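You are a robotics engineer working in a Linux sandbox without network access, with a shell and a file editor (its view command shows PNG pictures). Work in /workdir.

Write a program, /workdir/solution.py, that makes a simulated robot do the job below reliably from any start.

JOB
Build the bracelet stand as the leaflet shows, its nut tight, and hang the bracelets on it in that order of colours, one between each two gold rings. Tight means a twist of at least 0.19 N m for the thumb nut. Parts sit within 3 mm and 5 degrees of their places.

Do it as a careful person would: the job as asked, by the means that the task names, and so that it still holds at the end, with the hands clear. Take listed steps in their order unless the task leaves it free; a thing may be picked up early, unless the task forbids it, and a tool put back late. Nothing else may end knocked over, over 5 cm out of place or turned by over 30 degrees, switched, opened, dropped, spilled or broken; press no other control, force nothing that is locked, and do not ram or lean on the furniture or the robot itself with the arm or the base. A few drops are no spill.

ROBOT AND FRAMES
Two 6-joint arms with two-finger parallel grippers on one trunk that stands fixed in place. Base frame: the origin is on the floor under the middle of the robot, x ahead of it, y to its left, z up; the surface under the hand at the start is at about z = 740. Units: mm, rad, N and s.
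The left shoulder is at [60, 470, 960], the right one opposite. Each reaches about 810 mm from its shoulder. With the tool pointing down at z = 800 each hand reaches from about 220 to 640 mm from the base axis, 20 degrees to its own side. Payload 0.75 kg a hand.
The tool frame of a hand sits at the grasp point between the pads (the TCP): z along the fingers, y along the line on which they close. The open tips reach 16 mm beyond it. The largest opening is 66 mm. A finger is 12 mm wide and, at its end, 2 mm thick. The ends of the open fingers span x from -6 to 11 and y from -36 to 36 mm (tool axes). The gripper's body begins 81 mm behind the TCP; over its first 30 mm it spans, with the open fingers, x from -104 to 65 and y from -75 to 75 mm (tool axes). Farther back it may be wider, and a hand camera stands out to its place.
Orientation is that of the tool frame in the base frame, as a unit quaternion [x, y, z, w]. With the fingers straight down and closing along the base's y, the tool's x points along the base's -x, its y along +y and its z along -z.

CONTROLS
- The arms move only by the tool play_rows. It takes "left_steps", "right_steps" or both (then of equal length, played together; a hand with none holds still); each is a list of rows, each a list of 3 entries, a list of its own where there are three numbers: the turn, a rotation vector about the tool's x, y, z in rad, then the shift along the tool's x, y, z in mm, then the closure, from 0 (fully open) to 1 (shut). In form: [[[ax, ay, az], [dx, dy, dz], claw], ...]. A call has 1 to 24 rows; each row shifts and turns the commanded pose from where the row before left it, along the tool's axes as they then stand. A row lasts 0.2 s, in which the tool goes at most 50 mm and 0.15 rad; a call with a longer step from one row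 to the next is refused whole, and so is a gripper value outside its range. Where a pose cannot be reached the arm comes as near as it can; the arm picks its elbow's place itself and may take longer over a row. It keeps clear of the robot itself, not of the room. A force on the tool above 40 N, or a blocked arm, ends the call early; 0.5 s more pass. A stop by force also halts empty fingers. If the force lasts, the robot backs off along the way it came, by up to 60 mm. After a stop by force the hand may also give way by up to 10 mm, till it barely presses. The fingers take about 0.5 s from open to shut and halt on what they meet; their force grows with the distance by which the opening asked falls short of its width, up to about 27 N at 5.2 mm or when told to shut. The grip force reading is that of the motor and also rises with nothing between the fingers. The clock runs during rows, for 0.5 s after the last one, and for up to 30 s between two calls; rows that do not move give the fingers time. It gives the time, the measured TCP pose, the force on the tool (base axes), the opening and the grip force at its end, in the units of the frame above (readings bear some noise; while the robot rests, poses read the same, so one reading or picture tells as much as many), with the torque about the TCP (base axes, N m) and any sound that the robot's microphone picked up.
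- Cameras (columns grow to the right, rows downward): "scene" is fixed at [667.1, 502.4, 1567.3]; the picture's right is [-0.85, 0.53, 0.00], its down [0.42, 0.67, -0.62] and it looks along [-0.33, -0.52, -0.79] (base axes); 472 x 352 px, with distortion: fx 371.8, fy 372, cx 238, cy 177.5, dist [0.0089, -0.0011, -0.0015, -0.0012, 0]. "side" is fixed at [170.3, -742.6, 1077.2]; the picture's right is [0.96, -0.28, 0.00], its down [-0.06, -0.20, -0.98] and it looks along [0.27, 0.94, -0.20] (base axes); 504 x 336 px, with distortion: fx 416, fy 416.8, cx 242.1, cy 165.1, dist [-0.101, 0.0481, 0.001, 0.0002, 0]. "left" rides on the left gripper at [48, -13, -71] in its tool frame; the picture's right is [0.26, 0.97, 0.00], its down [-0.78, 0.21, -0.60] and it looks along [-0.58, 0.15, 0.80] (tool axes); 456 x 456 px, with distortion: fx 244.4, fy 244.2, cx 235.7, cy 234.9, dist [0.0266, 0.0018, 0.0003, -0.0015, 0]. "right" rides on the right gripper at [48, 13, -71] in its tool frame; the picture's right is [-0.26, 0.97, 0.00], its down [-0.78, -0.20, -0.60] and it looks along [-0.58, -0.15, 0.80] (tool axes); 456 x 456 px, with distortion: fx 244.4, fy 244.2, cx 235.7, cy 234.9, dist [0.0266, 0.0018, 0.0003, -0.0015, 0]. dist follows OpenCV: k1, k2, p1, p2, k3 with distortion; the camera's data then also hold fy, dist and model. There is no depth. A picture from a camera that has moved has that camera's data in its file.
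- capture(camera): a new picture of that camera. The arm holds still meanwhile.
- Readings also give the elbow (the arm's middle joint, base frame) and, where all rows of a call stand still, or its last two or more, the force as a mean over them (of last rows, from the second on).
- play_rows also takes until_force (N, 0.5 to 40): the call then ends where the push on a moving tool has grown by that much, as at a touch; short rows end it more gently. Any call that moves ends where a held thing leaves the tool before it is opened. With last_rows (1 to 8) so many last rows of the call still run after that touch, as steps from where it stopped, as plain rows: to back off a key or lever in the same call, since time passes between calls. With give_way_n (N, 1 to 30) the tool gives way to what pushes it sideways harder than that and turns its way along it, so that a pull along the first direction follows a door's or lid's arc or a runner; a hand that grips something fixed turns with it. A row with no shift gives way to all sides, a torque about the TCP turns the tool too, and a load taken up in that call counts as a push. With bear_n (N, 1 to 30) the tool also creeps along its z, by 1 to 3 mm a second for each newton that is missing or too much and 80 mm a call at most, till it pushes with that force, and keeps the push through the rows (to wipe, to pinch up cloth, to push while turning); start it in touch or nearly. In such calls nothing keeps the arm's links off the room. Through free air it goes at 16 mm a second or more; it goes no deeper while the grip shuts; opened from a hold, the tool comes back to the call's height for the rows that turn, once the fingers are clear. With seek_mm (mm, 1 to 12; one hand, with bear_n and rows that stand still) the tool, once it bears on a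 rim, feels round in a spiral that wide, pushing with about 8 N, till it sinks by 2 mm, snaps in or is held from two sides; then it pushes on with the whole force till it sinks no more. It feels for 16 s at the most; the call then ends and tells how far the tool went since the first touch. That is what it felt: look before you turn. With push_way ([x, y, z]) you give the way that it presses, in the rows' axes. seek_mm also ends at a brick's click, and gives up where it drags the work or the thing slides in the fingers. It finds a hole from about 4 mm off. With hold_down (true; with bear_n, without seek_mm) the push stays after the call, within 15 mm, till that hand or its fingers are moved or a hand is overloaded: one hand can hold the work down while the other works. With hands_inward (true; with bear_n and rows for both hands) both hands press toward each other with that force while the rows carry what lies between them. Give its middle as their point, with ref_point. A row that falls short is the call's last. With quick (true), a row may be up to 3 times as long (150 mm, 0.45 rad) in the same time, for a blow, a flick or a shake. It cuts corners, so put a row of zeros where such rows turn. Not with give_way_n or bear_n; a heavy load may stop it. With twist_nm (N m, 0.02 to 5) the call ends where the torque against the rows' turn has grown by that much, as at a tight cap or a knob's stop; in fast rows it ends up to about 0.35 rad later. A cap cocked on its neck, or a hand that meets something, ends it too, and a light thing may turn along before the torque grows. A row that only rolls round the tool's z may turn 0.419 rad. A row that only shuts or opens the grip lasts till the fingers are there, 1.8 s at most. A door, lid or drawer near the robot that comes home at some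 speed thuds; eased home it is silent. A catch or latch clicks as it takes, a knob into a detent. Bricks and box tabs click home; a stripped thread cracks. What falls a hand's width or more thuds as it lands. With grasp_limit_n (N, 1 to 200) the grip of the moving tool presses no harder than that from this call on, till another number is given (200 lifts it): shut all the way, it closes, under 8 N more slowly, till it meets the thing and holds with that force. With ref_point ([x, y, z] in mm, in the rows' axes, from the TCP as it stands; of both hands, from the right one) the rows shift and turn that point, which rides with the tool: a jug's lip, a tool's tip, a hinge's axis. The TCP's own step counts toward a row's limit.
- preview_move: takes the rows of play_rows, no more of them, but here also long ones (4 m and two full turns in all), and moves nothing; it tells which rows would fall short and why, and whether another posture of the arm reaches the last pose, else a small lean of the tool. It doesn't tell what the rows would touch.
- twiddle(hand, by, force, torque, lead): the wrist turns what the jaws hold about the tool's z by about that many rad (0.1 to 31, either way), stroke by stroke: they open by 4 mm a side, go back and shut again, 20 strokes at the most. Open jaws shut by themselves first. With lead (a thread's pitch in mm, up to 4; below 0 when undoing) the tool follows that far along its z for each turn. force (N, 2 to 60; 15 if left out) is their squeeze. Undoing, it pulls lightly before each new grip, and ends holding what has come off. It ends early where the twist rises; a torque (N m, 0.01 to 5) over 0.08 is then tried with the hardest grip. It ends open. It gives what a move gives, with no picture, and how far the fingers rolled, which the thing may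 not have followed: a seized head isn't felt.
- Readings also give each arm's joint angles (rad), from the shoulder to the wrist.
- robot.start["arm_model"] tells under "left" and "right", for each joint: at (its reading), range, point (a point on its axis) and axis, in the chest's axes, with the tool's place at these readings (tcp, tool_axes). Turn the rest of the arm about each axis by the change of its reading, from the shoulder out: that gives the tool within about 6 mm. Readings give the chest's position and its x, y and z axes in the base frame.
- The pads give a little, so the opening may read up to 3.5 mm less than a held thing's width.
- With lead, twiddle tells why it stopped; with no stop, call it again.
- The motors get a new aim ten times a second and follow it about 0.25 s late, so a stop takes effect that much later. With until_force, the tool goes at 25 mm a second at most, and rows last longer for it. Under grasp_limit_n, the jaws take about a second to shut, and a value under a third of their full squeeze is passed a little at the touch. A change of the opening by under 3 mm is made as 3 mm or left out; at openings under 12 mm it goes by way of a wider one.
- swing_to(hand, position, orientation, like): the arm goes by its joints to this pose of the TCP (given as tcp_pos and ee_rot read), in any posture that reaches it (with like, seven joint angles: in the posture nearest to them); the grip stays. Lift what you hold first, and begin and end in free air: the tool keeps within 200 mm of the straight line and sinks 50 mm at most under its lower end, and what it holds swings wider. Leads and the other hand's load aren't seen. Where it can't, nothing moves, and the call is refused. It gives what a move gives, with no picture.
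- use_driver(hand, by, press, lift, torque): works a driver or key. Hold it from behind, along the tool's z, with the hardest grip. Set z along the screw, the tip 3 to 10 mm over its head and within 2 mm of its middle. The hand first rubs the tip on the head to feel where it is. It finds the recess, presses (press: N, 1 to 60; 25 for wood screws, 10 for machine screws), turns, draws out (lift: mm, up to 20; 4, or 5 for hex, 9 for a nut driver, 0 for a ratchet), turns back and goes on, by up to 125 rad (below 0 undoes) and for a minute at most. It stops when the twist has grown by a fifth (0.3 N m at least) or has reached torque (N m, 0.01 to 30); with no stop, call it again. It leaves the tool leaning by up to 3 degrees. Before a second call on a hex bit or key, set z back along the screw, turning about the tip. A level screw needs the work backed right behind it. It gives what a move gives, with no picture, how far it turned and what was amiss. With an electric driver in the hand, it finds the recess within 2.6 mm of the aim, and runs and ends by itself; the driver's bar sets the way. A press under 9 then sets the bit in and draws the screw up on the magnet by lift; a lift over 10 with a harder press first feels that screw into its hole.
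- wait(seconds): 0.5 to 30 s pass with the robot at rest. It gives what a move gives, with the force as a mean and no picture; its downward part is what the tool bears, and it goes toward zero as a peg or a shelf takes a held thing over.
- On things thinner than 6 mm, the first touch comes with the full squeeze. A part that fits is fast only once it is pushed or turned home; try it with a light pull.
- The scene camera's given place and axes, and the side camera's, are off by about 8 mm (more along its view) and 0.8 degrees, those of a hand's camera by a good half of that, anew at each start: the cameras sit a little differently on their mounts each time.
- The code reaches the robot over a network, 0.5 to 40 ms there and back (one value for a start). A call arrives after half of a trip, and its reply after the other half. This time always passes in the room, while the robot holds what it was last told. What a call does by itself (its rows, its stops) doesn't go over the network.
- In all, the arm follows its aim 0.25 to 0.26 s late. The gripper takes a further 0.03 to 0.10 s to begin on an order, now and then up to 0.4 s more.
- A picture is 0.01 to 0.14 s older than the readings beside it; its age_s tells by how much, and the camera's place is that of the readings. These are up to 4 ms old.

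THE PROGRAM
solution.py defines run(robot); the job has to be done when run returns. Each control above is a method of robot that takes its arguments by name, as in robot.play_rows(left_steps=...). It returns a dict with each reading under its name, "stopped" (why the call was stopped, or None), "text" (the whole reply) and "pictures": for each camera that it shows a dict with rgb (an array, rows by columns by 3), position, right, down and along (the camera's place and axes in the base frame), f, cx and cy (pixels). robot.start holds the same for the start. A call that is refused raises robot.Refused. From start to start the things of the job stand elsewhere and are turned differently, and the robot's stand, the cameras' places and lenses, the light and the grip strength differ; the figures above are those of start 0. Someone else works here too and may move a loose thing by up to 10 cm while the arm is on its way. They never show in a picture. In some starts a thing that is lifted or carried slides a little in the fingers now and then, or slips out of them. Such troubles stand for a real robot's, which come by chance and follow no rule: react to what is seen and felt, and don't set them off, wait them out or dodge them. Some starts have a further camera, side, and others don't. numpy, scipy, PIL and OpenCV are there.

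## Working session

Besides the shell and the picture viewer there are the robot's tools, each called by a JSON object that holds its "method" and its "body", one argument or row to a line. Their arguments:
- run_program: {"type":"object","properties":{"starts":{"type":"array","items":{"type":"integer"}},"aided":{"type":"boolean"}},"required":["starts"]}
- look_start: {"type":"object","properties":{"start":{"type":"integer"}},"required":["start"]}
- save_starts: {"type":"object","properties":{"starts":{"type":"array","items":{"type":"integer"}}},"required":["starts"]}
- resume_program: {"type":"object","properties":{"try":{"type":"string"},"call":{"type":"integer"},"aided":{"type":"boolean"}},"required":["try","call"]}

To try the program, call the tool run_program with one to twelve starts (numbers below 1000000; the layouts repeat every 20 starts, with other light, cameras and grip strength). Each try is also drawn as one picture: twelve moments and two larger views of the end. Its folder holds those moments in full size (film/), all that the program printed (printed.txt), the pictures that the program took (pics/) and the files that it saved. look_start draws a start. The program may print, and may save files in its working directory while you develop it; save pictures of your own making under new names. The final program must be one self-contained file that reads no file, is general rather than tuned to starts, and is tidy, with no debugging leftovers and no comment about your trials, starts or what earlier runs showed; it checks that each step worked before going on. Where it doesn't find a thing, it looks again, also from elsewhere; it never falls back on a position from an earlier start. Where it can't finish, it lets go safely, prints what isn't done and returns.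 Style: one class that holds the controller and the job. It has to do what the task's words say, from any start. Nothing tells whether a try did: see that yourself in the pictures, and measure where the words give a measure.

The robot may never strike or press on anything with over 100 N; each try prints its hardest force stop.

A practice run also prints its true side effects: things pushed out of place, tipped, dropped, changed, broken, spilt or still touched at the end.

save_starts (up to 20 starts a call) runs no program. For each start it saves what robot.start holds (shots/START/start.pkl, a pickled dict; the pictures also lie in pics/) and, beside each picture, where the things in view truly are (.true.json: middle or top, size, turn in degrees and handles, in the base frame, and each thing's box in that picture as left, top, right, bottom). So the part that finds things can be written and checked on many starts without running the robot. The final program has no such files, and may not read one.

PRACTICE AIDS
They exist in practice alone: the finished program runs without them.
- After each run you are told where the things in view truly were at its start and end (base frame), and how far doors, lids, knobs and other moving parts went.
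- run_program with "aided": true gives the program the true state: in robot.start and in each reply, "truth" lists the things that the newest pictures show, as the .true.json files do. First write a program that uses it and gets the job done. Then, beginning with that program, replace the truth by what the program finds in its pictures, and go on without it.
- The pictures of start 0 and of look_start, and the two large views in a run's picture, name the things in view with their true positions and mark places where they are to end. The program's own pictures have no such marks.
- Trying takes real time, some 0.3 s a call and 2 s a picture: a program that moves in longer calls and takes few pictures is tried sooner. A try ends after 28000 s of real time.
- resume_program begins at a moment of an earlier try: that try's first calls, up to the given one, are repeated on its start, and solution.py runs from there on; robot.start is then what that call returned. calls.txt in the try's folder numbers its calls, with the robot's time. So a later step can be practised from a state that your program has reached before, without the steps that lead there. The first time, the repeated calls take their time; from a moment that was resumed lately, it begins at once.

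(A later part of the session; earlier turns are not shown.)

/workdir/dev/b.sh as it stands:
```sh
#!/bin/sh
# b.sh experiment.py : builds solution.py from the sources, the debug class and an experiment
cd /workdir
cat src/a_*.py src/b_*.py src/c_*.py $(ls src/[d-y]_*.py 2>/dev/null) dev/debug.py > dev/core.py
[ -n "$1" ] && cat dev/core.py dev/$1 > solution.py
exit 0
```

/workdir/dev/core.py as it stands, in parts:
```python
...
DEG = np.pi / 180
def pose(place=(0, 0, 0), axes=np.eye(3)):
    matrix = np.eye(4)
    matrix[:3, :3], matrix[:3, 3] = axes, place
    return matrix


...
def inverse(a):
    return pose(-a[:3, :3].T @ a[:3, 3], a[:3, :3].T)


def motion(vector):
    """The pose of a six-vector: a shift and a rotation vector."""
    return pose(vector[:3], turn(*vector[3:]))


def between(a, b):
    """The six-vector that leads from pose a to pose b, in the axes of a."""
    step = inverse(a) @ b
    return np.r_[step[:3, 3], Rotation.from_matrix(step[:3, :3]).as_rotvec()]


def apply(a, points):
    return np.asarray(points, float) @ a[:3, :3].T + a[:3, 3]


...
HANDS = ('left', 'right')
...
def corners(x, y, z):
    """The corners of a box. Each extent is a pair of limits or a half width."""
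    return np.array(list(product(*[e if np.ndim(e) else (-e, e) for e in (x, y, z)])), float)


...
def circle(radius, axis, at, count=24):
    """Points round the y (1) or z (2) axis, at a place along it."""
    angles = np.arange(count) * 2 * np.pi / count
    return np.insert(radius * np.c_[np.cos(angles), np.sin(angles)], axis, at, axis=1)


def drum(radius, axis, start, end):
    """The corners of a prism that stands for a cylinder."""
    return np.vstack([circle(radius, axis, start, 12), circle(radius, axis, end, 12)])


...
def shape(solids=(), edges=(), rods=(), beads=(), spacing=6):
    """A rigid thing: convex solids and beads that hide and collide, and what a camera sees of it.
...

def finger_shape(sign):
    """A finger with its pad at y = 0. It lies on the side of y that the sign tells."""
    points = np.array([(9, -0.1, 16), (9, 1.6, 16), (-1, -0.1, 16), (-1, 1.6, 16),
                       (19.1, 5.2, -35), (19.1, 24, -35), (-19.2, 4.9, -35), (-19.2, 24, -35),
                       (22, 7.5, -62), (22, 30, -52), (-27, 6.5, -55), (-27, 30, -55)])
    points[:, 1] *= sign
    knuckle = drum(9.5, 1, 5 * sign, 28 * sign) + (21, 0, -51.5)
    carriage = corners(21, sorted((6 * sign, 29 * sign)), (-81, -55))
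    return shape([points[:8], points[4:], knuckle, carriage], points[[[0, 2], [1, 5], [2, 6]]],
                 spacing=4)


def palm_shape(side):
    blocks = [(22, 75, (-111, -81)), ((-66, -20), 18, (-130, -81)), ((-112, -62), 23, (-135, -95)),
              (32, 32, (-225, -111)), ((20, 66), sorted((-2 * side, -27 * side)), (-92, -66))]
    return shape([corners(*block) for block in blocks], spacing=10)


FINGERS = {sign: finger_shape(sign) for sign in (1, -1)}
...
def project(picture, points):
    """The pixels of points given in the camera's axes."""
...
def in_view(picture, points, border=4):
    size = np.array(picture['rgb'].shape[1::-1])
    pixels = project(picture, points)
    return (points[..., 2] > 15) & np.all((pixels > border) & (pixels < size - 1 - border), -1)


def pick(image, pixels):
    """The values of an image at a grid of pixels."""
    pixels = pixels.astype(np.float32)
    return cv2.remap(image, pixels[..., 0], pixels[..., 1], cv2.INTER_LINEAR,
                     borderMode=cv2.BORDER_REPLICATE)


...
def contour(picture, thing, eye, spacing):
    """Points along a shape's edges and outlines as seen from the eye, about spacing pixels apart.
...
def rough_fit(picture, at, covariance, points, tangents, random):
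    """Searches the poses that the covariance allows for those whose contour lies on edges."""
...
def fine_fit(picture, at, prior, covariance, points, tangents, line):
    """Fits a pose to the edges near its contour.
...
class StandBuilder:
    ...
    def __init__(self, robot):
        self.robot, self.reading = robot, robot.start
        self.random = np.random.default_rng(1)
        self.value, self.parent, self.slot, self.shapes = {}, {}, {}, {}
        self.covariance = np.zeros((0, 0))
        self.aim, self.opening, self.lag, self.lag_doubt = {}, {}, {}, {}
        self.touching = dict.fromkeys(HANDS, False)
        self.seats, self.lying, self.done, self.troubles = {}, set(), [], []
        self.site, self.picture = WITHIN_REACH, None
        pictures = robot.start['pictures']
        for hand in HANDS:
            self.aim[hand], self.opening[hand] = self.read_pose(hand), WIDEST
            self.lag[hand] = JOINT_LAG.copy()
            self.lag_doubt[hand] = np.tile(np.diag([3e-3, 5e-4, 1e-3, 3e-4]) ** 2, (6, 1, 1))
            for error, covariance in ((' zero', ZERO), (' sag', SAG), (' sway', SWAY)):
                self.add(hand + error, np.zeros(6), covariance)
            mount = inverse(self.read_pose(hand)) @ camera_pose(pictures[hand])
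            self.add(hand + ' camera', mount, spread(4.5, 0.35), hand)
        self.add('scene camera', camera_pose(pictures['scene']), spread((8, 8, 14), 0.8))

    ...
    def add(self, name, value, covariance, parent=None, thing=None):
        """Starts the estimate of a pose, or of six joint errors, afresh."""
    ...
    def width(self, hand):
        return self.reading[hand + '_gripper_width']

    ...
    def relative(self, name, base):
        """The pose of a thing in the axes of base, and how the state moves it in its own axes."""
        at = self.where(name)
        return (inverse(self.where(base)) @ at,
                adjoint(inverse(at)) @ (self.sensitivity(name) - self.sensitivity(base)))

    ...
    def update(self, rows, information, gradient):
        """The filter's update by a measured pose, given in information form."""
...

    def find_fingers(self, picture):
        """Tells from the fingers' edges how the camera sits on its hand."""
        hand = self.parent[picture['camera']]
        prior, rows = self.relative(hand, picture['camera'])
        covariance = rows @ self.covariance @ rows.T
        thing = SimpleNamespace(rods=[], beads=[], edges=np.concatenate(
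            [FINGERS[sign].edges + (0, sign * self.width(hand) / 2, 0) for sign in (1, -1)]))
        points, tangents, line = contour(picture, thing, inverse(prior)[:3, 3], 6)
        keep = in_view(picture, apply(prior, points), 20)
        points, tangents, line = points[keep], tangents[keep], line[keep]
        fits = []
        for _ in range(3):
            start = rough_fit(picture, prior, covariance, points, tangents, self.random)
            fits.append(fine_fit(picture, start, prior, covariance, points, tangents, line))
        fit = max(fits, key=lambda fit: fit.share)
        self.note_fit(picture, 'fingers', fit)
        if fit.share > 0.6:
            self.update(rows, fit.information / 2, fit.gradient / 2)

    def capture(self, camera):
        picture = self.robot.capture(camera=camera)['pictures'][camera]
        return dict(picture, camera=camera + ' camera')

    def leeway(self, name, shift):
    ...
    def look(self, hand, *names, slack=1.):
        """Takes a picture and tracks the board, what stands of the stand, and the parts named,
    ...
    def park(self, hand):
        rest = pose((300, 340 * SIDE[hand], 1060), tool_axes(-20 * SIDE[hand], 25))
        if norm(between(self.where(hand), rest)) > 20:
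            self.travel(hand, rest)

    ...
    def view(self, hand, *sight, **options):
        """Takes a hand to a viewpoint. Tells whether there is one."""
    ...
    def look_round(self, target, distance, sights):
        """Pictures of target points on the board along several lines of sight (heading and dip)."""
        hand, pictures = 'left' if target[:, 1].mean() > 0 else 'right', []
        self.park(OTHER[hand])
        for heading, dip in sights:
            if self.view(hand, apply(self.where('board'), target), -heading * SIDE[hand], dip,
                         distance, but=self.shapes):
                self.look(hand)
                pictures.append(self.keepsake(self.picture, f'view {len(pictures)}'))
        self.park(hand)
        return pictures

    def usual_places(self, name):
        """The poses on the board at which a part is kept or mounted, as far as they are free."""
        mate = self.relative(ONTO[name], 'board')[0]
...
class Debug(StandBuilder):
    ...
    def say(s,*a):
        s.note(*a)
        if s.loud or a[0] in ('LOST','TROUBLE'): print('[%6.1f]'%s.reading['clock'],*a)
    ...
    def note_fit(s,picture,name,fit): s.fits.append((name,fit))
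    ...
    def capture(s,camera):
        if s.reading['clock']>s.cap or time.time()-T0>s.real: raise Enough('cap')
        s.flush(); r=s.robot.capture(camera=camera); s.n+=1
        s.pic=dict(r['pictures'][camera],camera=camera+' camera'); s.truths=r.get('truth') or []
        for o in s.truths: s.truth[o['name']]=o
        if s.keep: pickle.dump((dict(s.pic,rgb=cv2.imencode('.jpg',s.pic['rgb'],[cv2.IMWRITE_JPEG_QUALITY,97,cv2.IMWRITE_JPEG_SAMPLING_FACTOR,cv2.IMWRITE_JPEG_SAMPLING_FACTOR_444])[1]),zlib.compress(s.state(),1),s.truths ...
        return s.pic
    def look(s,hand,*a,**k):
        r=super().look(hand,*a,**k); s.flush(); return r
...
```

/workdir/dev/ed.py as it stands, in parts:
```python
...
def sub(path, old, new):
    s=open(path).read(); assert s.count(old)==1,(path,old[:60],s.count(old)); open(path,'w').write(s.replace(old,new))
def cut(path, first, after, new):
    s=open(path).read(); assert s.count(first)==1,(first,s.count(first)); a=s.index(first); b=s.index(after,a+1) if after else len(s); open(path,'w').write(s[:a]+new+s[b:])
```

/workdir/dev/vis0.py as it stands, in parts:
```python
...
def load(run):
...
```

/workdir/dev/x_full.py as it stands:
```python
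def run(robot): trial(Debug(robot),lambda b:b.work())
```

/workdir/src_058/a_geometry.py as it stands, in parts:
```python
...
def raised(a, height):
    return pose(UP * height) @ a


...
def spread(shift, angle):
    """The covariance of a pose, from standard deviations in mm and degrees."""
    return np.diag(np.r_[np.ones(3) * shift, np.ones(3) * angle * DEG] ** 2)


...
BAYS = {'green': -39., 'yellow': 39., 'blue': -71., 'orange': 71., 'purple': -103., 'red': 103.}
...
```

```bash
cd /workdir/dev && cat > fg2.py <<'E'
from core import *
import glob,sys
def starts():
    seen=set()
    for f in sorted(glob.glob('/workdir/runs/*/start.pkl'))+sorted(glob.glob('/workdir/shots/*/start.pkl')):
        n=f.split('/')[-2].split('start')[-1]
        if n not in seen: seen.add(n); yield n,pickle.load(open(f,'rb'))
def fits(b,picture):
    hand = b.parent[picture['camera']]
    prior, rows = b.relative(hand, picture['camera'])
    covariance = rows @ b.covariance @ rows.T
    thing = SimpleNamespace(rods=[], beads=[], edges=np.concatenate([FINGERS[sign].edges + (0, sign * b.width(hand) / 2, 0) for sign in (1, -1)]))
    out=[]
    for z in range(-24,25,6):
        g=pose((0,0,z))@prior
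        points, tangents, line = contour(picture, thing, inverse(g)[:3, 3], 6)
        keep = in_view(picture, apply(g, points), 20)
        points, tangents, line = points[keep], tangents[keep], line[keep]
        start = rough_fit(picture, g, covariance, points, tangents, b.random)
        f=fine_fit(picture, start, g, covariance, points, tangents, line); f.d=between(inverse(prior),inverse(f.pose))/[1,1,1,DEG,DEG,DEG]; out.append(f)
    return out
if __name__=='__main__':
    R=[]
    for n,st in starts():
        for h in HANDS:
            b=Debug(SimpleNamespace(start=st)); o=sorted(fits(b,dict(st['pictures'][h],camera=h+' camera')),key=lambda f:-f.share)
            second=next((f for f in o if norm(f.d[:3]-o[0].d[:3])>2),o[-1])
            R.append((n,h,o[0].share,o[0].d,second.share,second.d))
            if o[0].share<.78 or o[0].share-second.share<.15 or abs(o[0].d[2])>11: print(n,h,round(o[0].share,2),o[0].d,round(second.share,2),second.d[:3]-o[0].d[:3])
    pickle.dump(R,open('/workdir/v/fg.pkl','wb'))
    D=np.array([r[3] for r in R]); print(len(R),D.mean(0).round(2).tolist(),D.std(0).round(2).tolist(),abs(D).max(0))
E
time python fg2.py
```

```text
41 left 0.77 [ 0.8 -4.8 11.4  0.1 -0.   0. ] 0.51 [-1.   0.6 -2.3]
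41 right 0.92 [-3.4 -1.9  1.   0.2 -0.   0.4] 0.79 [ 1.5 -6.  19. ]
48 left 0.88 [-4.9 -2.  -5.5  0.  -0.   0.2] 0.73 [-1.4 -6.  19.6]
50 left 0.93 [ 1.2  1.2 -5.2 -0.1  0.   0.1] 0.8 [-1.4 -6.4 19.6]
1 right 0.93 [-1.4  3.1  2.6 -0.  -0.1  0.1] 0.82 [ 1.4 -6.8 19.5]
2 left 0.92 [ 1.3  3.8  0.1 -0.1  0.  -0. ] 0.82 [-1.3 -7.  19.7]
2 right 0.92 [-4.4 -0.2 -0.5 -0.1  0.  -0.2] 0.81 [ 1.5 -6.2 19.3]
3 left 0.83 [-2.1 -0.2  3.1 -0.1 -0.  -0. ] 0.78 [-1.3 -6.5 19.2]
7 left 0.86 [-1.3  1.2 -5.1  0.  -0.1  0.1] 0.84 [-1.4 -6.5 19.7]
9 right 0.89 [-3.4  0.3  3.8 -0.2 -0.  -0.4] 0.78 [ 1.4 -6.3 19.2]
52 left 0.92 [ 6.5 -1.7  0.1  0.   0.1  0.2] 0.82 [-1.5 -6.2 19.2]
53 right 0.86 [-3.6  1.  -4.9  0.3 -0.1  0.1] 0.74 [ 1.5 -6.3 19.6]
55 left 0.9 [ 5.8 -3.  -2.2  0.2  0.2 -0.1] 0.75 [-1.6 -6.1 19.3]
57 left 0.86 [ 0.9 -5.  20.9  0.1  0.1 -0.3] 0.84 [  1.3   6.6 -19.4]
57 right 0.84 [ 0.4  2.2 -7.2 -0.1  0.  -0.2] 0.83 [ 1.4 -6.3 19.7]
58 left 0.86 [ 1.2 -4.1 -5.2  0.3  0.  -0.1] 0.75 [-1.5 -5.7 19.1]
61 left 0.82 [ 5.4  2.5  2.7 -0.2  0.1  0.3] 0.74 [-1.4 -6.7 19.4]
69 left 0.89 [-3.   0.9 -9.2  0.1  0.   0.2] 0.77 [-1.5 -6.4 19.9]
65 right 0.93 [-5.4  1.8  2.7 -0.1 -0.1 -0.4] 0.82 [ 1.5 -6.5 19.3]
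73 right 0.82 [ 1.3 -0.8 -6.3 -0.2  0.  -0.2] 0.72 [ 1.5 -5.8 19.3]
75 left 0.76 [ 4.5  1.2 -4.5  0.2  0.3  0.2] 0.7 [-1.6 -6.8 20.1]
79 right 0.86 [ 1.1  1.  -8.6 -0.2  0.2 -0. ] 0.81 [ 1.4 -6.1 19.5]
80 right 0.91 [ 3.2  3.3 -5.4  0.2  0.1  0.5] 0.77 [ 1.3 -6.8 20. ]
81 right 0.94 [  2.   -3.8 -13.1   0.1  -0.1  -0.4] 0.66 [-1.5 -0.5  5.6]
84 left 0.89 [-1.1 -0.9  4.2 -0.  -0.  -0.3] 0.75 [-1.3 -6.4 19.2]
85 left 0.9 [ 1.6  1.  -0.3  0.   0.2  0.1] 0.76 [-1.4 -6.6 19.6]
86 right 0.85 [ 1.9  1.6 -4.   0.1 -0.1  0.1] 0.72 [ 1.4 -6.5 19.6]
91 left 0.92 [  2.7  -0.1 -20.8   0.   -0.   -0.2] 0.8 [-1.6 -6.  19.5]
92 right 0.88 [-0.7  0.1 -1.  -0.1  0.2 -0. ] 0.83 [ 1.3 -6.2 19.2]
96 left 0.8 [-0.8  3.6  0.9 -0.1  0.   0.2] 0.77 [-1.3 -7.  19.8]
11 left 0.85 [ 4.3  1.8 -6.8 -0.2  0.   0. ] 0.76 [-1.5 -6.4 19.5]
11 right 0.9 [ 1.6  0.2  1.1  0.2 -0.   0.1] 0.76 [ 1.3 -6.4 19.5]
12 left 0.73 [-0.7  2.1  0.5 -0.   0.3  0.1] 0.72 [-1.2 -7.  20.1]
17 left 0.89 [-0.8 -1.  15.6 -0.   0.1  0.3] 0.49 [  9.4  10.2 -30.2]
19 left 0.93 [ 3.8  3.3 -7.7 -0.  -0.1 -0.2] 0.84 [-1.5 -6.7 19.7]
4 left 0.93 [ 5.3  2.8 -5.4 -0.   0.1  0. ] 0.79 [-1.5 -6.6 19.7]
5000 left 0.74 [ 1.4 -1.  -1.6  0.2  0.1  0.2] 0.71 [-1.5 -6.4 19.5]
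5000 right 0.81 [ 5.6 -0.1 -1.7 -0.1  0.   0.1] 0.74 [ 0.6 -6.7 19.7]
5001 left 0.89 [-0.4  1.7  1.1  0.1 -0.1 -0.1] 0.81 [-1.3 -6.8 19.7]
5002 left 0.84 [3.2 3.6 1.7 0.  0.2 0. ] 0.73 [-1.3 -6.9 19.6]
5003 left 0.84 [-4.3 -2.3  0.8 -0.1 -0.1 -0. ] 0.7 [-1.3 -6.1 19.3]
5003 right 0.92 [ 0.5 -1.8  0.7  0.   0.1 -0.4] 0.84 [ 1.5 -6.1 19.2]
5005 right 0.92 [ 6.2  2.4 -7.3 -0.   0.2  0.2] 0.83 [ 1.3 -6.4 19.8]
5006 left 0.88 [ 3.5  1.1  4.8 -0.1 -0.2  0.2] 0.81 [-1.3 -6.7 19.3]
5008 left 0.8 [ 5.8  0.7 17.6 -0.1 -0.2  0.4] 0.77 [-3.4  2.5 -9. ]
5009 left 0.9 [-0.4  6.2  4.7 -0.3 -0.1  0.3] 0.76 [-1.1 -7.3 19.6]
5010 right 0.92 [ 4.8  1.5 -7.6  0.1  0.1  0.3] 0.8 [ 1.3 -6.3 19.8]
5011 left 0.89 [  1.6  -1.7 -10.4  -0.1  -0.   -0. ] 0.78 [-1.5 -5.8 19.4]
5014 right 0.95 [-1.9 -3.6 -8.6  0.   0.1 -0.1] 0.82 [ 1.7 -5.6 19.2]
5017 left 0.82 [ 2.  -5.9  0.5  0.   0.1 -0.2] 0.71 [-1.1 -4.9 18.1]
5017 right 0.91 [-4.4  0.5  1.   0.1 -0.   0.1] 0.85 [ 1.5 -6.2 19.1]
5018 right 0.92 [-3.7  2.5  0.8 -0.  -0.1  0.5] 0.8 [ 1.4 -6.6 19.4]
5019 left 0.89 [-1.   2.7 -0.6 -0.2  0.   0.3] 0.74 [-1.2 -6.7 19.7]
5019 right 0.9 [  2.9   0.2 -18.3  -0.1   0.1  -0.1] 0.82 [ 1.4 -6.  19.7]
5022 left 0.92 [  3.5  -0.4 -12.4   0.    0.   -0.1] 0.79 [-1.6 -6.  19.6]
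5025 right 0.92 [ 7.6 -2.4 17.4 -0.   0.2  0.2] 0.52 [-1.5  2.3 -5.7]
5029 left 0.88 [-1.7 -0.7 -0.8  0.   0.   0. ] 0.77 [-1.5 -6.4 19.6]
5030 left 0.87 [ 0.3 -4.1  0.  -0.  -0.  -0.2] 0.74 [-1.4 -5.7 18.9]
5030 right 0.93 [-4.8  6.6 -1.5 -0.3 -0.1 -0.2] 0.83 [ 1.3 -6.9 19.7]
5034 left 0.86 [-1.4 -0.1 -2.3  0.2 -0.1  0.3] 0.72 [-1.4 -6.4 19.7]
5034 right 0.93 [-0.8  0.8 -1.3  0.1  0.  -0. ] 0.84 [ 1.4 -6.3 19.4]
5035 left 0.93 [ 1.4  0.9  2.2 -0.1  0.   0.2] 0.84 [-1.4 -6.6 19.4]
5036 left 0.87 [ 3.4 -3.4 -8.1  0.2 -0.  -0.1] 0.78 [-1.6 -5.7 19.2]
5038 left 0.92 [ 2.8 -3.7 -9.4  0.  -0.  -0. ] 0.8 [-1.7 -5.6 19.2]
5038 right 0.93 [ -1.3   0.5 -11.2   0.   -0.1   0.1] 0.75 [ 1.6 -6.1 19.7]
5039 left 0.84 [ 2.8 -0.1 -9.3 -0.1  0.  -0.1] 0.75 [-1.5 -6.2 19.7]
8 left 0.76 [ 5.1 -1.8 -4.1 -0.4  0.1  0.3] 0.65 [-1.5 -5.6 19. ]
186 [0.55, -0.12, -0.29, -0.0, 0.02, 0.02] [2.97, 2.66, 6.17, 0.13, 0.11, 0.25] [ 8.  10.6 20.9  0.4  0.3  0.6]
real	0m30.703s
user	0m58.389s
sys	0m1.056s
```

```bash
cd /workdir/dev && cat > fg3.py <<'E'
from fg2 import *
R={(r[0],r[1]):r for r in pickle.load(open('/workdir/v/fg.pkl','rb'))}
acc={}; cnt=0
x,z=np.meshgrid(np.arange(-28,28,.125),np.arange(20,-50,-.125))
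for n,st in list(starts())[:60]:
    for h in HANDS:
        r=R[n,h]
        if r[2]<.87 or abs(r[3][2])>9: continue
        b=Debug(SimpleNamespace(start=st)); pic=dict(st['pictures'][h],camera=h+' camera')
        cam=b.value[h+' camera']@motion(r[3]*[1,1,1,DEG,DEG,DEG])
        for s in (1,-1):
            y=s*(b.width(h)/2-0.1+5*(16-z)/51)
            im=np.log(pick(pic['rgb'].astype(np.float32).mean(2),project(pic,apply(inverse(cam),np.stack([x,y,z],-1))))+10)
            g=np.hypot(*np.gradient(cv2.GaussianBlur(im,(0,0),1.5)))
            acc[h,s]=acc.get((h,s),0)+np.minimum(g,0.01)
M=np.hstack([a/a.max() for a in acc.values()]); M=cv2.cvtColor(np.uint8(M*255),cv2.COLOR_GRAY2BGR)
for k in range(4):
    for xx in range(-20,21,10):
        for zz in range(10,-41,-10): cv2.circle(M,(int(k*448+(xx+28)*8),int((20-zz)*8)),2,(0,0,255) if xx or zz else (0,255,0),-1)
cv2.imwrite('/workdir/v/a.png',M)
E
python fg3.py
```

```text
(no output)
```

View /workdir/v/a.png

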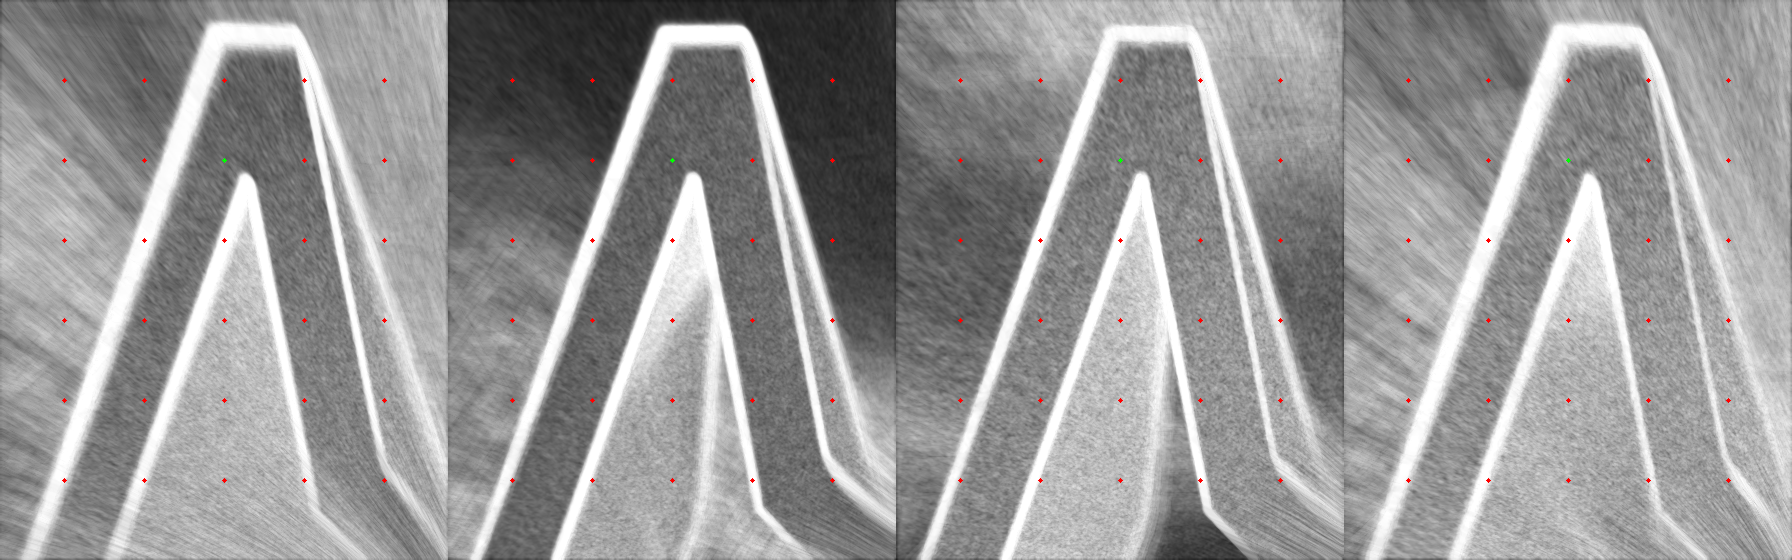

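```bash
cd /workdir/dev && cat >> fg3.py <<'E'
for key,a in acc.items():
    row=[]
    for zz in (-10,-20,-35):
        r=a[int((20-zz)*8)]
        for guess in (2.7+(zz+2)*11.5/33,2.7-(zz+2)*6.7/33,-1+(zz-16)*18.2/51):
            k=int((guess+28)*8); w=np.maximum(r[k-14:k+15]-.88*r[k-14:k+15].max(),0); row.append(round(float((w*x[0,k-14:k+15]).sum()/w.sum()),2))
    print(key,row)
E
python fg3.py; cat ed.py; grep -n "FINGERS\[" ../src/*.py
```

```text
('right', 1) [0.35, 4.44, -10.14, -3.36, 6.44, -13.81, -8.72, 9.5, -19.09]
('right', -1) [0.23, 3.93, -10.19, -3.68, 6.04, -13.8, -9.08, 9.13, -19.24]
('left', 1) [-0.05, 4.21, -10.24, -3.7, 5.82, -13.74, -8.98, 9.19, -19.18]
('left', -1) [0.2, 4.15, -10.19, -3.37, 6.53, -13.97, -8.94, 9.44, -19.12]
A='/workdir/src/a_geometry.py'; B='/workdir/src/b_pictures.py'; C='/workdir/src/c_core.py'; D='/workdir/src/d_find.py'; H='/workdir/src/e_hands.py'; J='/workdir/src/f_job.py'
def sub(path, old, new):
    s=open(path).read(); assert s.count(old)==1,(path,old[:60],s.count(old)); open(path,'w').write(s.replace(old,new))
def cut(path, first, after, new):
    s=open(path).read(); assert s.count(first)==1,(first,s.count(first)); a=s.index(first); b=s.index(after,a+1) if after else len(s); open(path,'w').write(s[:a]+new+s[b:])
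../src/c_core.py:183:        return [(FINGERS[sign], tool @ pose((0, sign * half, 0))) for sign in (1, -1)] + [
../src/c_core.py:271:            [FINGERS[sign].edges + (0, sign * self.width(hand) / 2, 0) for sign in (1, -1)]))
```

```bash
cd /workdir && python - <<'E'
exec(open('dev/ed.py').read())
cut(A,'def finger_shape(sign):','def palm_shape','''def finger_shape(sign):
    """A finger with its pad at y = 0. It lies on the side of y that the sign tells. The last four
    points belong to the window in its inner face."""
    points = np.array([(9, -0.1, 16), (9, 1.6, 16), (-1, -0.1, 16), (-1, 1.6, 16),
                       (19.1, 5.2, -35), (19.1, 24, -35), (-19.2, 4.9, -35), (-19.2, 24, -35),
                       (22, 7.5, -62), (22, 30, -52), (-27, 6.5, -55), (-27, 30, -55),
                       (2.3, 1.9, -4), (-8.9, 4.9, -35), (3, 1.9, -4), (9.3, 4.9, -35)])
    points[:, 1] *= sign
    knuckle = drum(9.5, 1, 5 * sign, 28 * sign) + (21, 0, -51.5)
    carriage = corners(21, sorted((6 * sign, 29 * sign)), (-81, -55))
    edges = points[[[0, 2], [1, 5], [2, 6], [12, 13], [14, 15]]]
    return shape([points[:8], points[4:12], knuckle, carriage], edges, spacing=4)


''')
E
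sh dev/b.sh x_full.py; cd dev; python fg2.py
```

```text
41 left 0.68 [ 0.9 -4.6 11.1  0.2 -0.1 -0.1] 0.37 [-2.  -0.1 -5.6]
48 right 0.78 [-0.9 -4.2  9.1  0.1  0.1 -0.4] 0.37 [  8.3   4.2 -27.9]
3 left 0.75 [-1.9 -0.1  2.8 -0.1 -0.2 -0.1] 0.37 [ 1.5 -0.4  6.3]
3 right 0.76 [-4.6  4.7  8.1 -0.   0.  -0.6] 0.42 [ 0.8  1.1 -2. ]
15 left 0.77 [ 4.8 -1.6 -1.1 -0.  -0.   0.3] 0.49 [-0.8  0.8 -2.7]
53 left 0.74 [ 1.5 -6.   4.2 -0.1  0.1  0.1] 0.46 [  1.8   6.2 -20.1]
56 left 0.72 [ 0.4  0.7  1.1 -0.2  0.1  0. ] 0.44 [-1.6  1.6 -4.8]
57 left 0.78 [ 2.5  1.7  1.3  0.  -0.2 -0.2] 0.48 [-1.4  1.  -3.4]
61 left 0.76 [ 5.5  2.6  2.5 -0.2  0.   0.3] 0.47 [-1.1  1.3 -4. ]
66 right 0.78 [-5.1  6.5  3.2  0.2  0.1  0.1] 0.39 [ 2.2  0.7 -7.6]
73 right 0.77 [ 1.  -0.7 -6.6 -0.3  0.2 -0.2] 0.49 [ 2.3  1.8 -6.1]
75 left 0.76 [ 4.5  1.2 -4.4  0.3  0.2  0.1] 0.45 [-1.5 -6.8 20. ]
78 right 0.76 [ 0.5  2.1  9.9 -0.   0.4 -0.1] 0.36 [ -0.1   8.1 -21.2]
79 right 0.78 [ 0.6  1.2 -8.8 -0.2  0.4  0. ] 0.35 [ 1.8 -4.3 18. ]
80 left 0.74 [ 1.3 -3.7  9.   0.3  0.  -0. ] 0.43 [  1.4   6.3 -19.8]
81 right 0.86 [  1.8  -3.7 -13.3   0.1   0.   -0.4] 0.41 [-1.3 -0.2  5. ]
91 left 0.85 [  3.1  -0.  -21.1   0.1  -0.2  -0.2] 0.32 [-2.3 -0.5  5.6]
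96 left 0.76 [-0.7  3.6  0.8 -0.1 -0.   0.1] 0.44 [-1.3  1.3 -3.8]
96 right 0.77 [ 6.7 -1.   3.4  0.2  0.2  0.7] 0.39 [-2.  -1.2  5.9]
12 left 0.74 [-0.7  2.2  0.4 -0.   0.3  0.1] 0.39 [-2.2  2.2 -7.2]
14 left 0.77 [ 1.8  0.7 -1.2 -0.2  0.1  0.2] 0.3 [  3.9   5.7 -10.8]
16 left 0.78 [-2.6 -1.3  5.1 -0.  -0.  -0.2] 0.38 [  0.8   7.7 -21.2]
17 left 0.73 [-0.8 -0.8 15.3 -0.   0.1  0.3] 0.32 [-14.2   8.3 -43.9]
19 right 0.78 [ 2.3 -0.3 -6.1  0.   0.2  0.4] 0.39 [-1.7 -1.1  6.4]
5000 left 0.73 [ 1.5 -0.8 -1.8  0.2  0.1  0.2] 0.46 [-1.6 -6.6 19.7]
5000 right 0.75 [ 5.2 -0.  -1.9 -0.1  0.2  0.2] 0.48 [ 1.1 -6.7 20. ]
5002 left 0.77 [3.3 3.7 1.5 0.1 0.1 0. ] 0.33 [ 2.  -0.3  6.7]
5003 left 0.75 [-4.1 -2.2  0.6 -0.1 -0.2 -0.1] 0.41 [ 1.8  2.3 -8.1]
5005 left 0.76 [-0.3 -0.5  1.3 -0.1  0.2  0.1] 0.43 [-2.3  1.8 -6.5]
5008 left 0.73 [ 2.4  3.2  8.3 -0.2  0.4 -0.3] 0.45 [  1.5   8.  -21. ]
5009 left 0.77 [-0.2  6.2  4.5 -0.3 -0.2  0.3] 0.35 [  0.3   9.5 -22.1]
5012 left 0.76 [ 2.2  3.1  1.  -0.1  0.  -0.3] 0.51 [-1.2  1.2 -3.7]
5013 left 0.68 [-0.7 -1.8  6.4  0.2 -0.1 -0.6] 0.45 [  1.2   6.8 -20.4]
5016 left 0.74 [-1.9  3.3  0.8 -0.1 -0.1  0.4] 0.24 [ 0.2 -5.2 15.5]
5017 left 0.78 [ 2.2 -5.8  0.3  0.   0.  -0.2] 0.22 [ 4.1  1.1 -6.6]
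5019 right 0.82 [  2.3   0.4 -18.6  -0.1   0.4  -0.1] 0.46 [-0.8 -0.4  5.9]
5021 left 0.72 [ 2.6  1.5 -4.2 -0.1 -0.2 -0.1] 0.53 [-0.9  0.7 -2.5]
5022 left 0.87 [  3.8  -0.3 -12.6   0.   -0.1  -0.1] 0.46 [-1.7 -5.8 19.5]
5024 left 0.76 [ 1.4  1.8  9.9 -0.3  0.  -0.2] 0.39 [  2.6   7.  -17.2]
5025 right 0.78 [ 7.5 -2.4 17.3 -0.   0.3  0.3] 0.4 [ -0.9   7.3 -20.6]
5034 left 0.74 [-1.2  0.1 -2.5  0.2 -0.2  0.3] 0.36 [  2.6   2.7 -11.1]
5038 right 0.87 [ -1.6   0.7 -11.4   0.1   0.1   0.1] 0.22 [-1.  -4.2 16. ]
5039 left 0.75 [ 3.1  0.1 -9.6 -0.  -0.1 -0. ] 0.04 [-0.8 -0.6 11. ]
8 left 0.72 [ 5.1 -1.8 -4.5 -0.5  0.1  0.3] 0.49 [-0.8  1.2 -3.2]
186 [0.49, 0.06, -0.66, 0.01, 0.05, 0.02] [2.93, 2.65, 5.88, 0.16, 0.17, 0.25] [ 7.5 10.7 21.1  0.5  0.5  0.7]
```

```bash
cd /workdir && python - <<'E'
exec(open('dev/ed.py').read())
cut(C,'    def find_fingers(self, picture):','    def capture(self, camera):','''    def find_fingers(self, picture):
        """Tells from the fingers' edges how the camera sits on its hand, which is least certain
        along its view. Tells whether the picture shows them well enough."""
        hand, fits = self.parent[picture['camera']], []
        prior, rows = self.relative(hand, picture['camera'])
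        covariance = rows @ self.covariance @ rows.T
        thing = SimpleNamespace(rods=[], beads=[], edges=np.concatenate(
            [FINGERS[sign].edges + (0, sign * self.width(hand) / 2, 0) for sign in (1, -1)]))
        for depth in range(-24, 25, 6):
            guess = raised(prior, depth)
            points, tangents, line = contour(picture, thing, inverse(guess)[:3, 3], 6)
            keep = in_view(picture, apply(guess, points), 20)
            points, tangents, line = points[keep], tangents[keep], line[keep]
            start = rough_fit(picture, guess, covariance, points, tangents, self.random)
            fits.append(fine_fit(picture, start, prior, covariance, points, tangents, line))
        fit = max(fits, key=lambda fit: fit.share)
        self.note_fit(picture, 'fingers', fit)
        self.say('FINGERS', hand, round(fit.share, 2), (fit.pose - prior)[:3, 3])
        if fit.share > 0.6:
            self.update(rows, fit.information / 2, fit.gradient / 2)
        return fit.share > 0.6

''')
sub(C,"self.add(hand + ' camera', mount, spread(4.5, 0.35), hand)","self.add(hand + ' camera', mount, spread((4, 4, 7), (0.2, 0.2, 0.35)), hand)")
sub(D,'''        for hand in HANDS:
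            self.find_fingers(dict(self.robot.start['pictures'][hand], camera=hand + ' camera'))
''','''        known = {hand: self.find_fingers(self.capture(hand)) for hand in HANDS}
''')
sub(D,'''            self.park(hand)
            self.look(hand)
        for name in BAYS:''','''            self.park(hand)
            self.look(hand)
            if not self.find_fingers(self.picture) and not known[hand]:
                raise RuntimeError(f'the {hand} camera does not show its fingers')
        for name in BAYS:''')
E
sed -n 1,195p src/a_geometry.py
```

```text
"""Builds the bracelet stand and hangs the bracelets on it.

The arms are soft and their readings are off, so all fine work goes by sight: models of the parts
are fitted to the edges in the hand cameras' pictures, and a Kalman filter turns these fits into the
poses of the parts and of the hands. While one hand joins two parts, the other watches from aside.

Units are mm, rad, N and s. Yaws, pitches, headings and dips are in degrees.
"""
from contextlib import suppress
from functools import partial
from itertools import product
from operator import itemgetter
from types import SimpleNamespace

import cv2
import numpy as np
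from numpy.linalg import norm
from scipy.ndimage import gaussian_filter1d
from scipy.optimize import linear_sum_assignment
from scipy.sparse.csgraph import dijkstra
from scipy.spatial import ConvexHull, KDTree
from scipy.spatial.transform import Rotation

# ---------------------------------------------------------------- poses (4 x 4 matrices)

UP = np.array([0., 0., 1.])
DEG = np.pi / 180


def pose(place=(0, 0, 0), axes=np.eye(3)):
    matrix = np.eye(4)
    matrix[:3, :3], matrix[:3, 3] = axes, place
    return matrix


def cross_matrix(v):
    return np.array([[0, -v[2], v[1]], [v[2], 0, -v[0]], [-v[1], v[0], 0]])


def turn(*vector):
    """The rotation matrix of a rotation vector."""
    angle = norm(vector) + 1e-12
    k = cross_matrix(vector) / angle
    return np.eye(3) + np.sin(angle) * k + (1 - np.cos(angle)) * k @ k


def inverse(a):
    return pose(-a[:3, :3].T @ a[:3, 3], a[:3, :3].T)


def motion(vector):
    """The pose of a six-vector: a shift and a rotation vector."""
    return pose(vector[:3], turn(*vector[3:]))


def between(a, b):
    """The six-vector that leads from pose a to pose b, in the axes of a."""
    step = inverse(a) @ b
    return np.r_[step[:3, 3], Rotation.from_matrix(step[:3, :3]).as_rotvec()]


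def apply(a, points):
    return np.asarray(points, float) @ a[:3, :3].T + a[:3, 3]


def adjoint(a):
    """Takes six-vectors from the axes of a pose to those in which it is given."""
    axes = a[:3, :3]
    return np.block([[axes, cross_matrix(a[:3, 3]) @ axes], [np.zeros((3, 3)), axes]])


def raised(a, height):
    return pose(UP * height) @ a


def behind(tool, distance):
    """A tool pose drawn back along its fingers."""
    return tool @ pose(-UP * distance)


def spun(degrees):
    return pose(axes=turn(0, 0, degrees * DEG))


def yaw_of(a, axis=0):
    """The heading of an axis of a pose, in degrees."""
    return np.arctan2(a[1, axis], a[0, axis]) / DEG


def unit(v):
    return v / (norm(v, axis=-1, keepdims=True) + 1e-12)


def tool_axes(yaw, pitch, roll=0):
    """Fingers leaning from straight down by pitch, toward yaw, then rolled. In degrees."""
    return (turn(0, 0, yaw * DEG) @ turn(0, -pitch * DEG, 0) @ np.diag([-1., 1., -1.])
            @ turn(0, 0, roll * DEG))


def spread(shift, angle):
    """The covariance of a pose, from standard deviations in mm and degrees."""
    return np.diag(np.r_[np.ones(3) * shift, np.ones(3) * angle * DEG] ** 2)


# ---------------------------------------------------------------- the arms

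HANDS = ('left', 'right')
SIDE = {'left': 1, 'right': -1}
OTHER = {'left': 'right', 'right': 'left'}
SHOULDER = {hand: np.array([60., 470. * SIDE[hand], 960.]) for hand in HANDS}
JOINT_SIGNS = {'left': np.array([-1, 1, 1, -1, 1, -1]), 'right': np.ones(6)}
JOINT_LOW = np.array([-3.0, -1.78, 0.06, -3.0, 0.12, -3.0])
JOINT_HIGH = np.array([3.0, 1.21, 3.05, 3.0, 2.17, 3.0])
UPPER_ARM = np.array([60., 0., 300.])
FOREARM = 300.
WRIST_TO_TCP = 199.8
WIDEST = 66.
PINCH = np.array([4., 0., 15.])  # where the fingertips meet, in the tool's axes


def chain(hand, q):
    """The tool's pose at the joint angles q, each joint's axis, and a point on each axis."""
    waist = turn(0, 0, q[0])
    upper, lower = waist @ turn(0, q[1], 0), waist @ turn(0, q[1] + q[2], 0)
    rolled = lower @ turn(0, 0, q[3])
    tool = rolled @ turn(0, q[4], 0) @ turn(0, 0, q[5])
    elbow = SHOULDER[hand] + upper @ UPPER_ARM
    wrist = elbow + lower[:, 2] * FOREARM
    axes = np.array([UP, waist[:, 1], waist[:, 1], lower[:, 2], rolled[:, 1], tool[:, 2]])
    points = np.array([SHOULDER[hand], SHOULDER[hand], elbow, wrist, wrist, wrist])
    return pose(wrist + tool[:, 2] * WRIST_TO_TCP, tool), axes, points


def stretch(hand, tool):
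    """How far the wrist is from the shoulder."""
    return norm(apply(tool, [0, 0, -WRIST_TO_TCP]) - SHOULDER[hand])


def joint_angles(hand, tool):
    """The joint angles for a tool pose, or None. The wrist always bends the same way, because the
    arm cannot be led through the posture in which it is straight."""
    wrist = apply(tool, [0, 0, -WRIST_TO_TCP]) - SHOULDER[hand]
    span, upper = norm(wrist), norm(UPPER_ARM)
    if not 150 < span < 603:
        return None
    waist, lean = np.arctan2(wrist[1], wrist[0]), np.arccos(wrist[2] / span)
    shoulder = (lean - np.arccos((upper ** 2 + span ** 2 - FOREARM ** 2) / (2 * upper * span))
                - np.arctan2(UPPER_ARM[0], UPPER_ARM[2]))
    forearm = lean + np.arccos((FOREARM ** 2 + span ** 2 - upper ** 2) / (2 * FOREARM * span))
    rest = (turn(0, 0, waist) @ turn(0, forearm, 0)).T @ tool[:3, :3]
    q = np.array([waist, shoulder, forearm - shoulder, np.arctan2(rest[1, 2], rest[0, 2]),
                  np.arccos(np.clip(rest[2, 2], -1, 1)), np.arctan2(rest[2, 1], -rest[2, 0])])
    return q if np.all((JOINT_LOW < q) & (q < JOINT_HIGH)) else None


def spare_angle(q):
    """How far the joints keep from their limits."""
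    return np.minimum(q - JOINT_LOW, JOINT_HIGH - q).min()


def reaching(hand, tool):
    """Joint angles that bring the fingertips to their place in a tool pose. Where the arm is a
    little too short for it, the tool leans."""
    for _ in range(3):
        wrist = -PINCH - WRIST_TO_TCP * UP
        lever = np.cross(wrist, unit(apply(inverse(tool), SHOULDER[hand]) - PINCH - wrist))
        angle = np.clip((stretch(hand, tool) - 602) / (norm(lever) + 1), 0, 3 * DEG)
        tool = tool @ pose(PINCH, turn(*unit(lever) * angle)) @ pose(-PINCH)
    q = joint_angles(hand, tool)
    if q is None:
        raise RuntimeError('a place is out of reach')
    return q


def weight_torques(hand, q):
    """About what the arm's own weight asks of each joint (N m)."""
    tool, axes, points = chain(hand, q)
    shoulder, elbow, wrist = points[1:4]
    links = ((0.8, 0.3 * shoulder + 0.7 * elbow, 2), (0.75, 0.45 * elbow + 0.55 * wrist, 3),
             (0.95, apply(tool, [-12, 0, -125]), 6))
    torques = np.zeros(6)
    for mass, centre, joints in links:
        lever = centre - points[:joints]
        torques[:joints] += 9.81e-3 * mass * (lever[:, 0] * axes[:joints, 1]
                                              - lever[:, 1] * axes[:joints, 0])
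    return torques


# ---------------------------------------------------------------- shapes

PLANES = 14
BEAD_RADIUS, RING_RADIUS, BEADS = 4.8, 32.7, 20


def corners(x, y, z):
```

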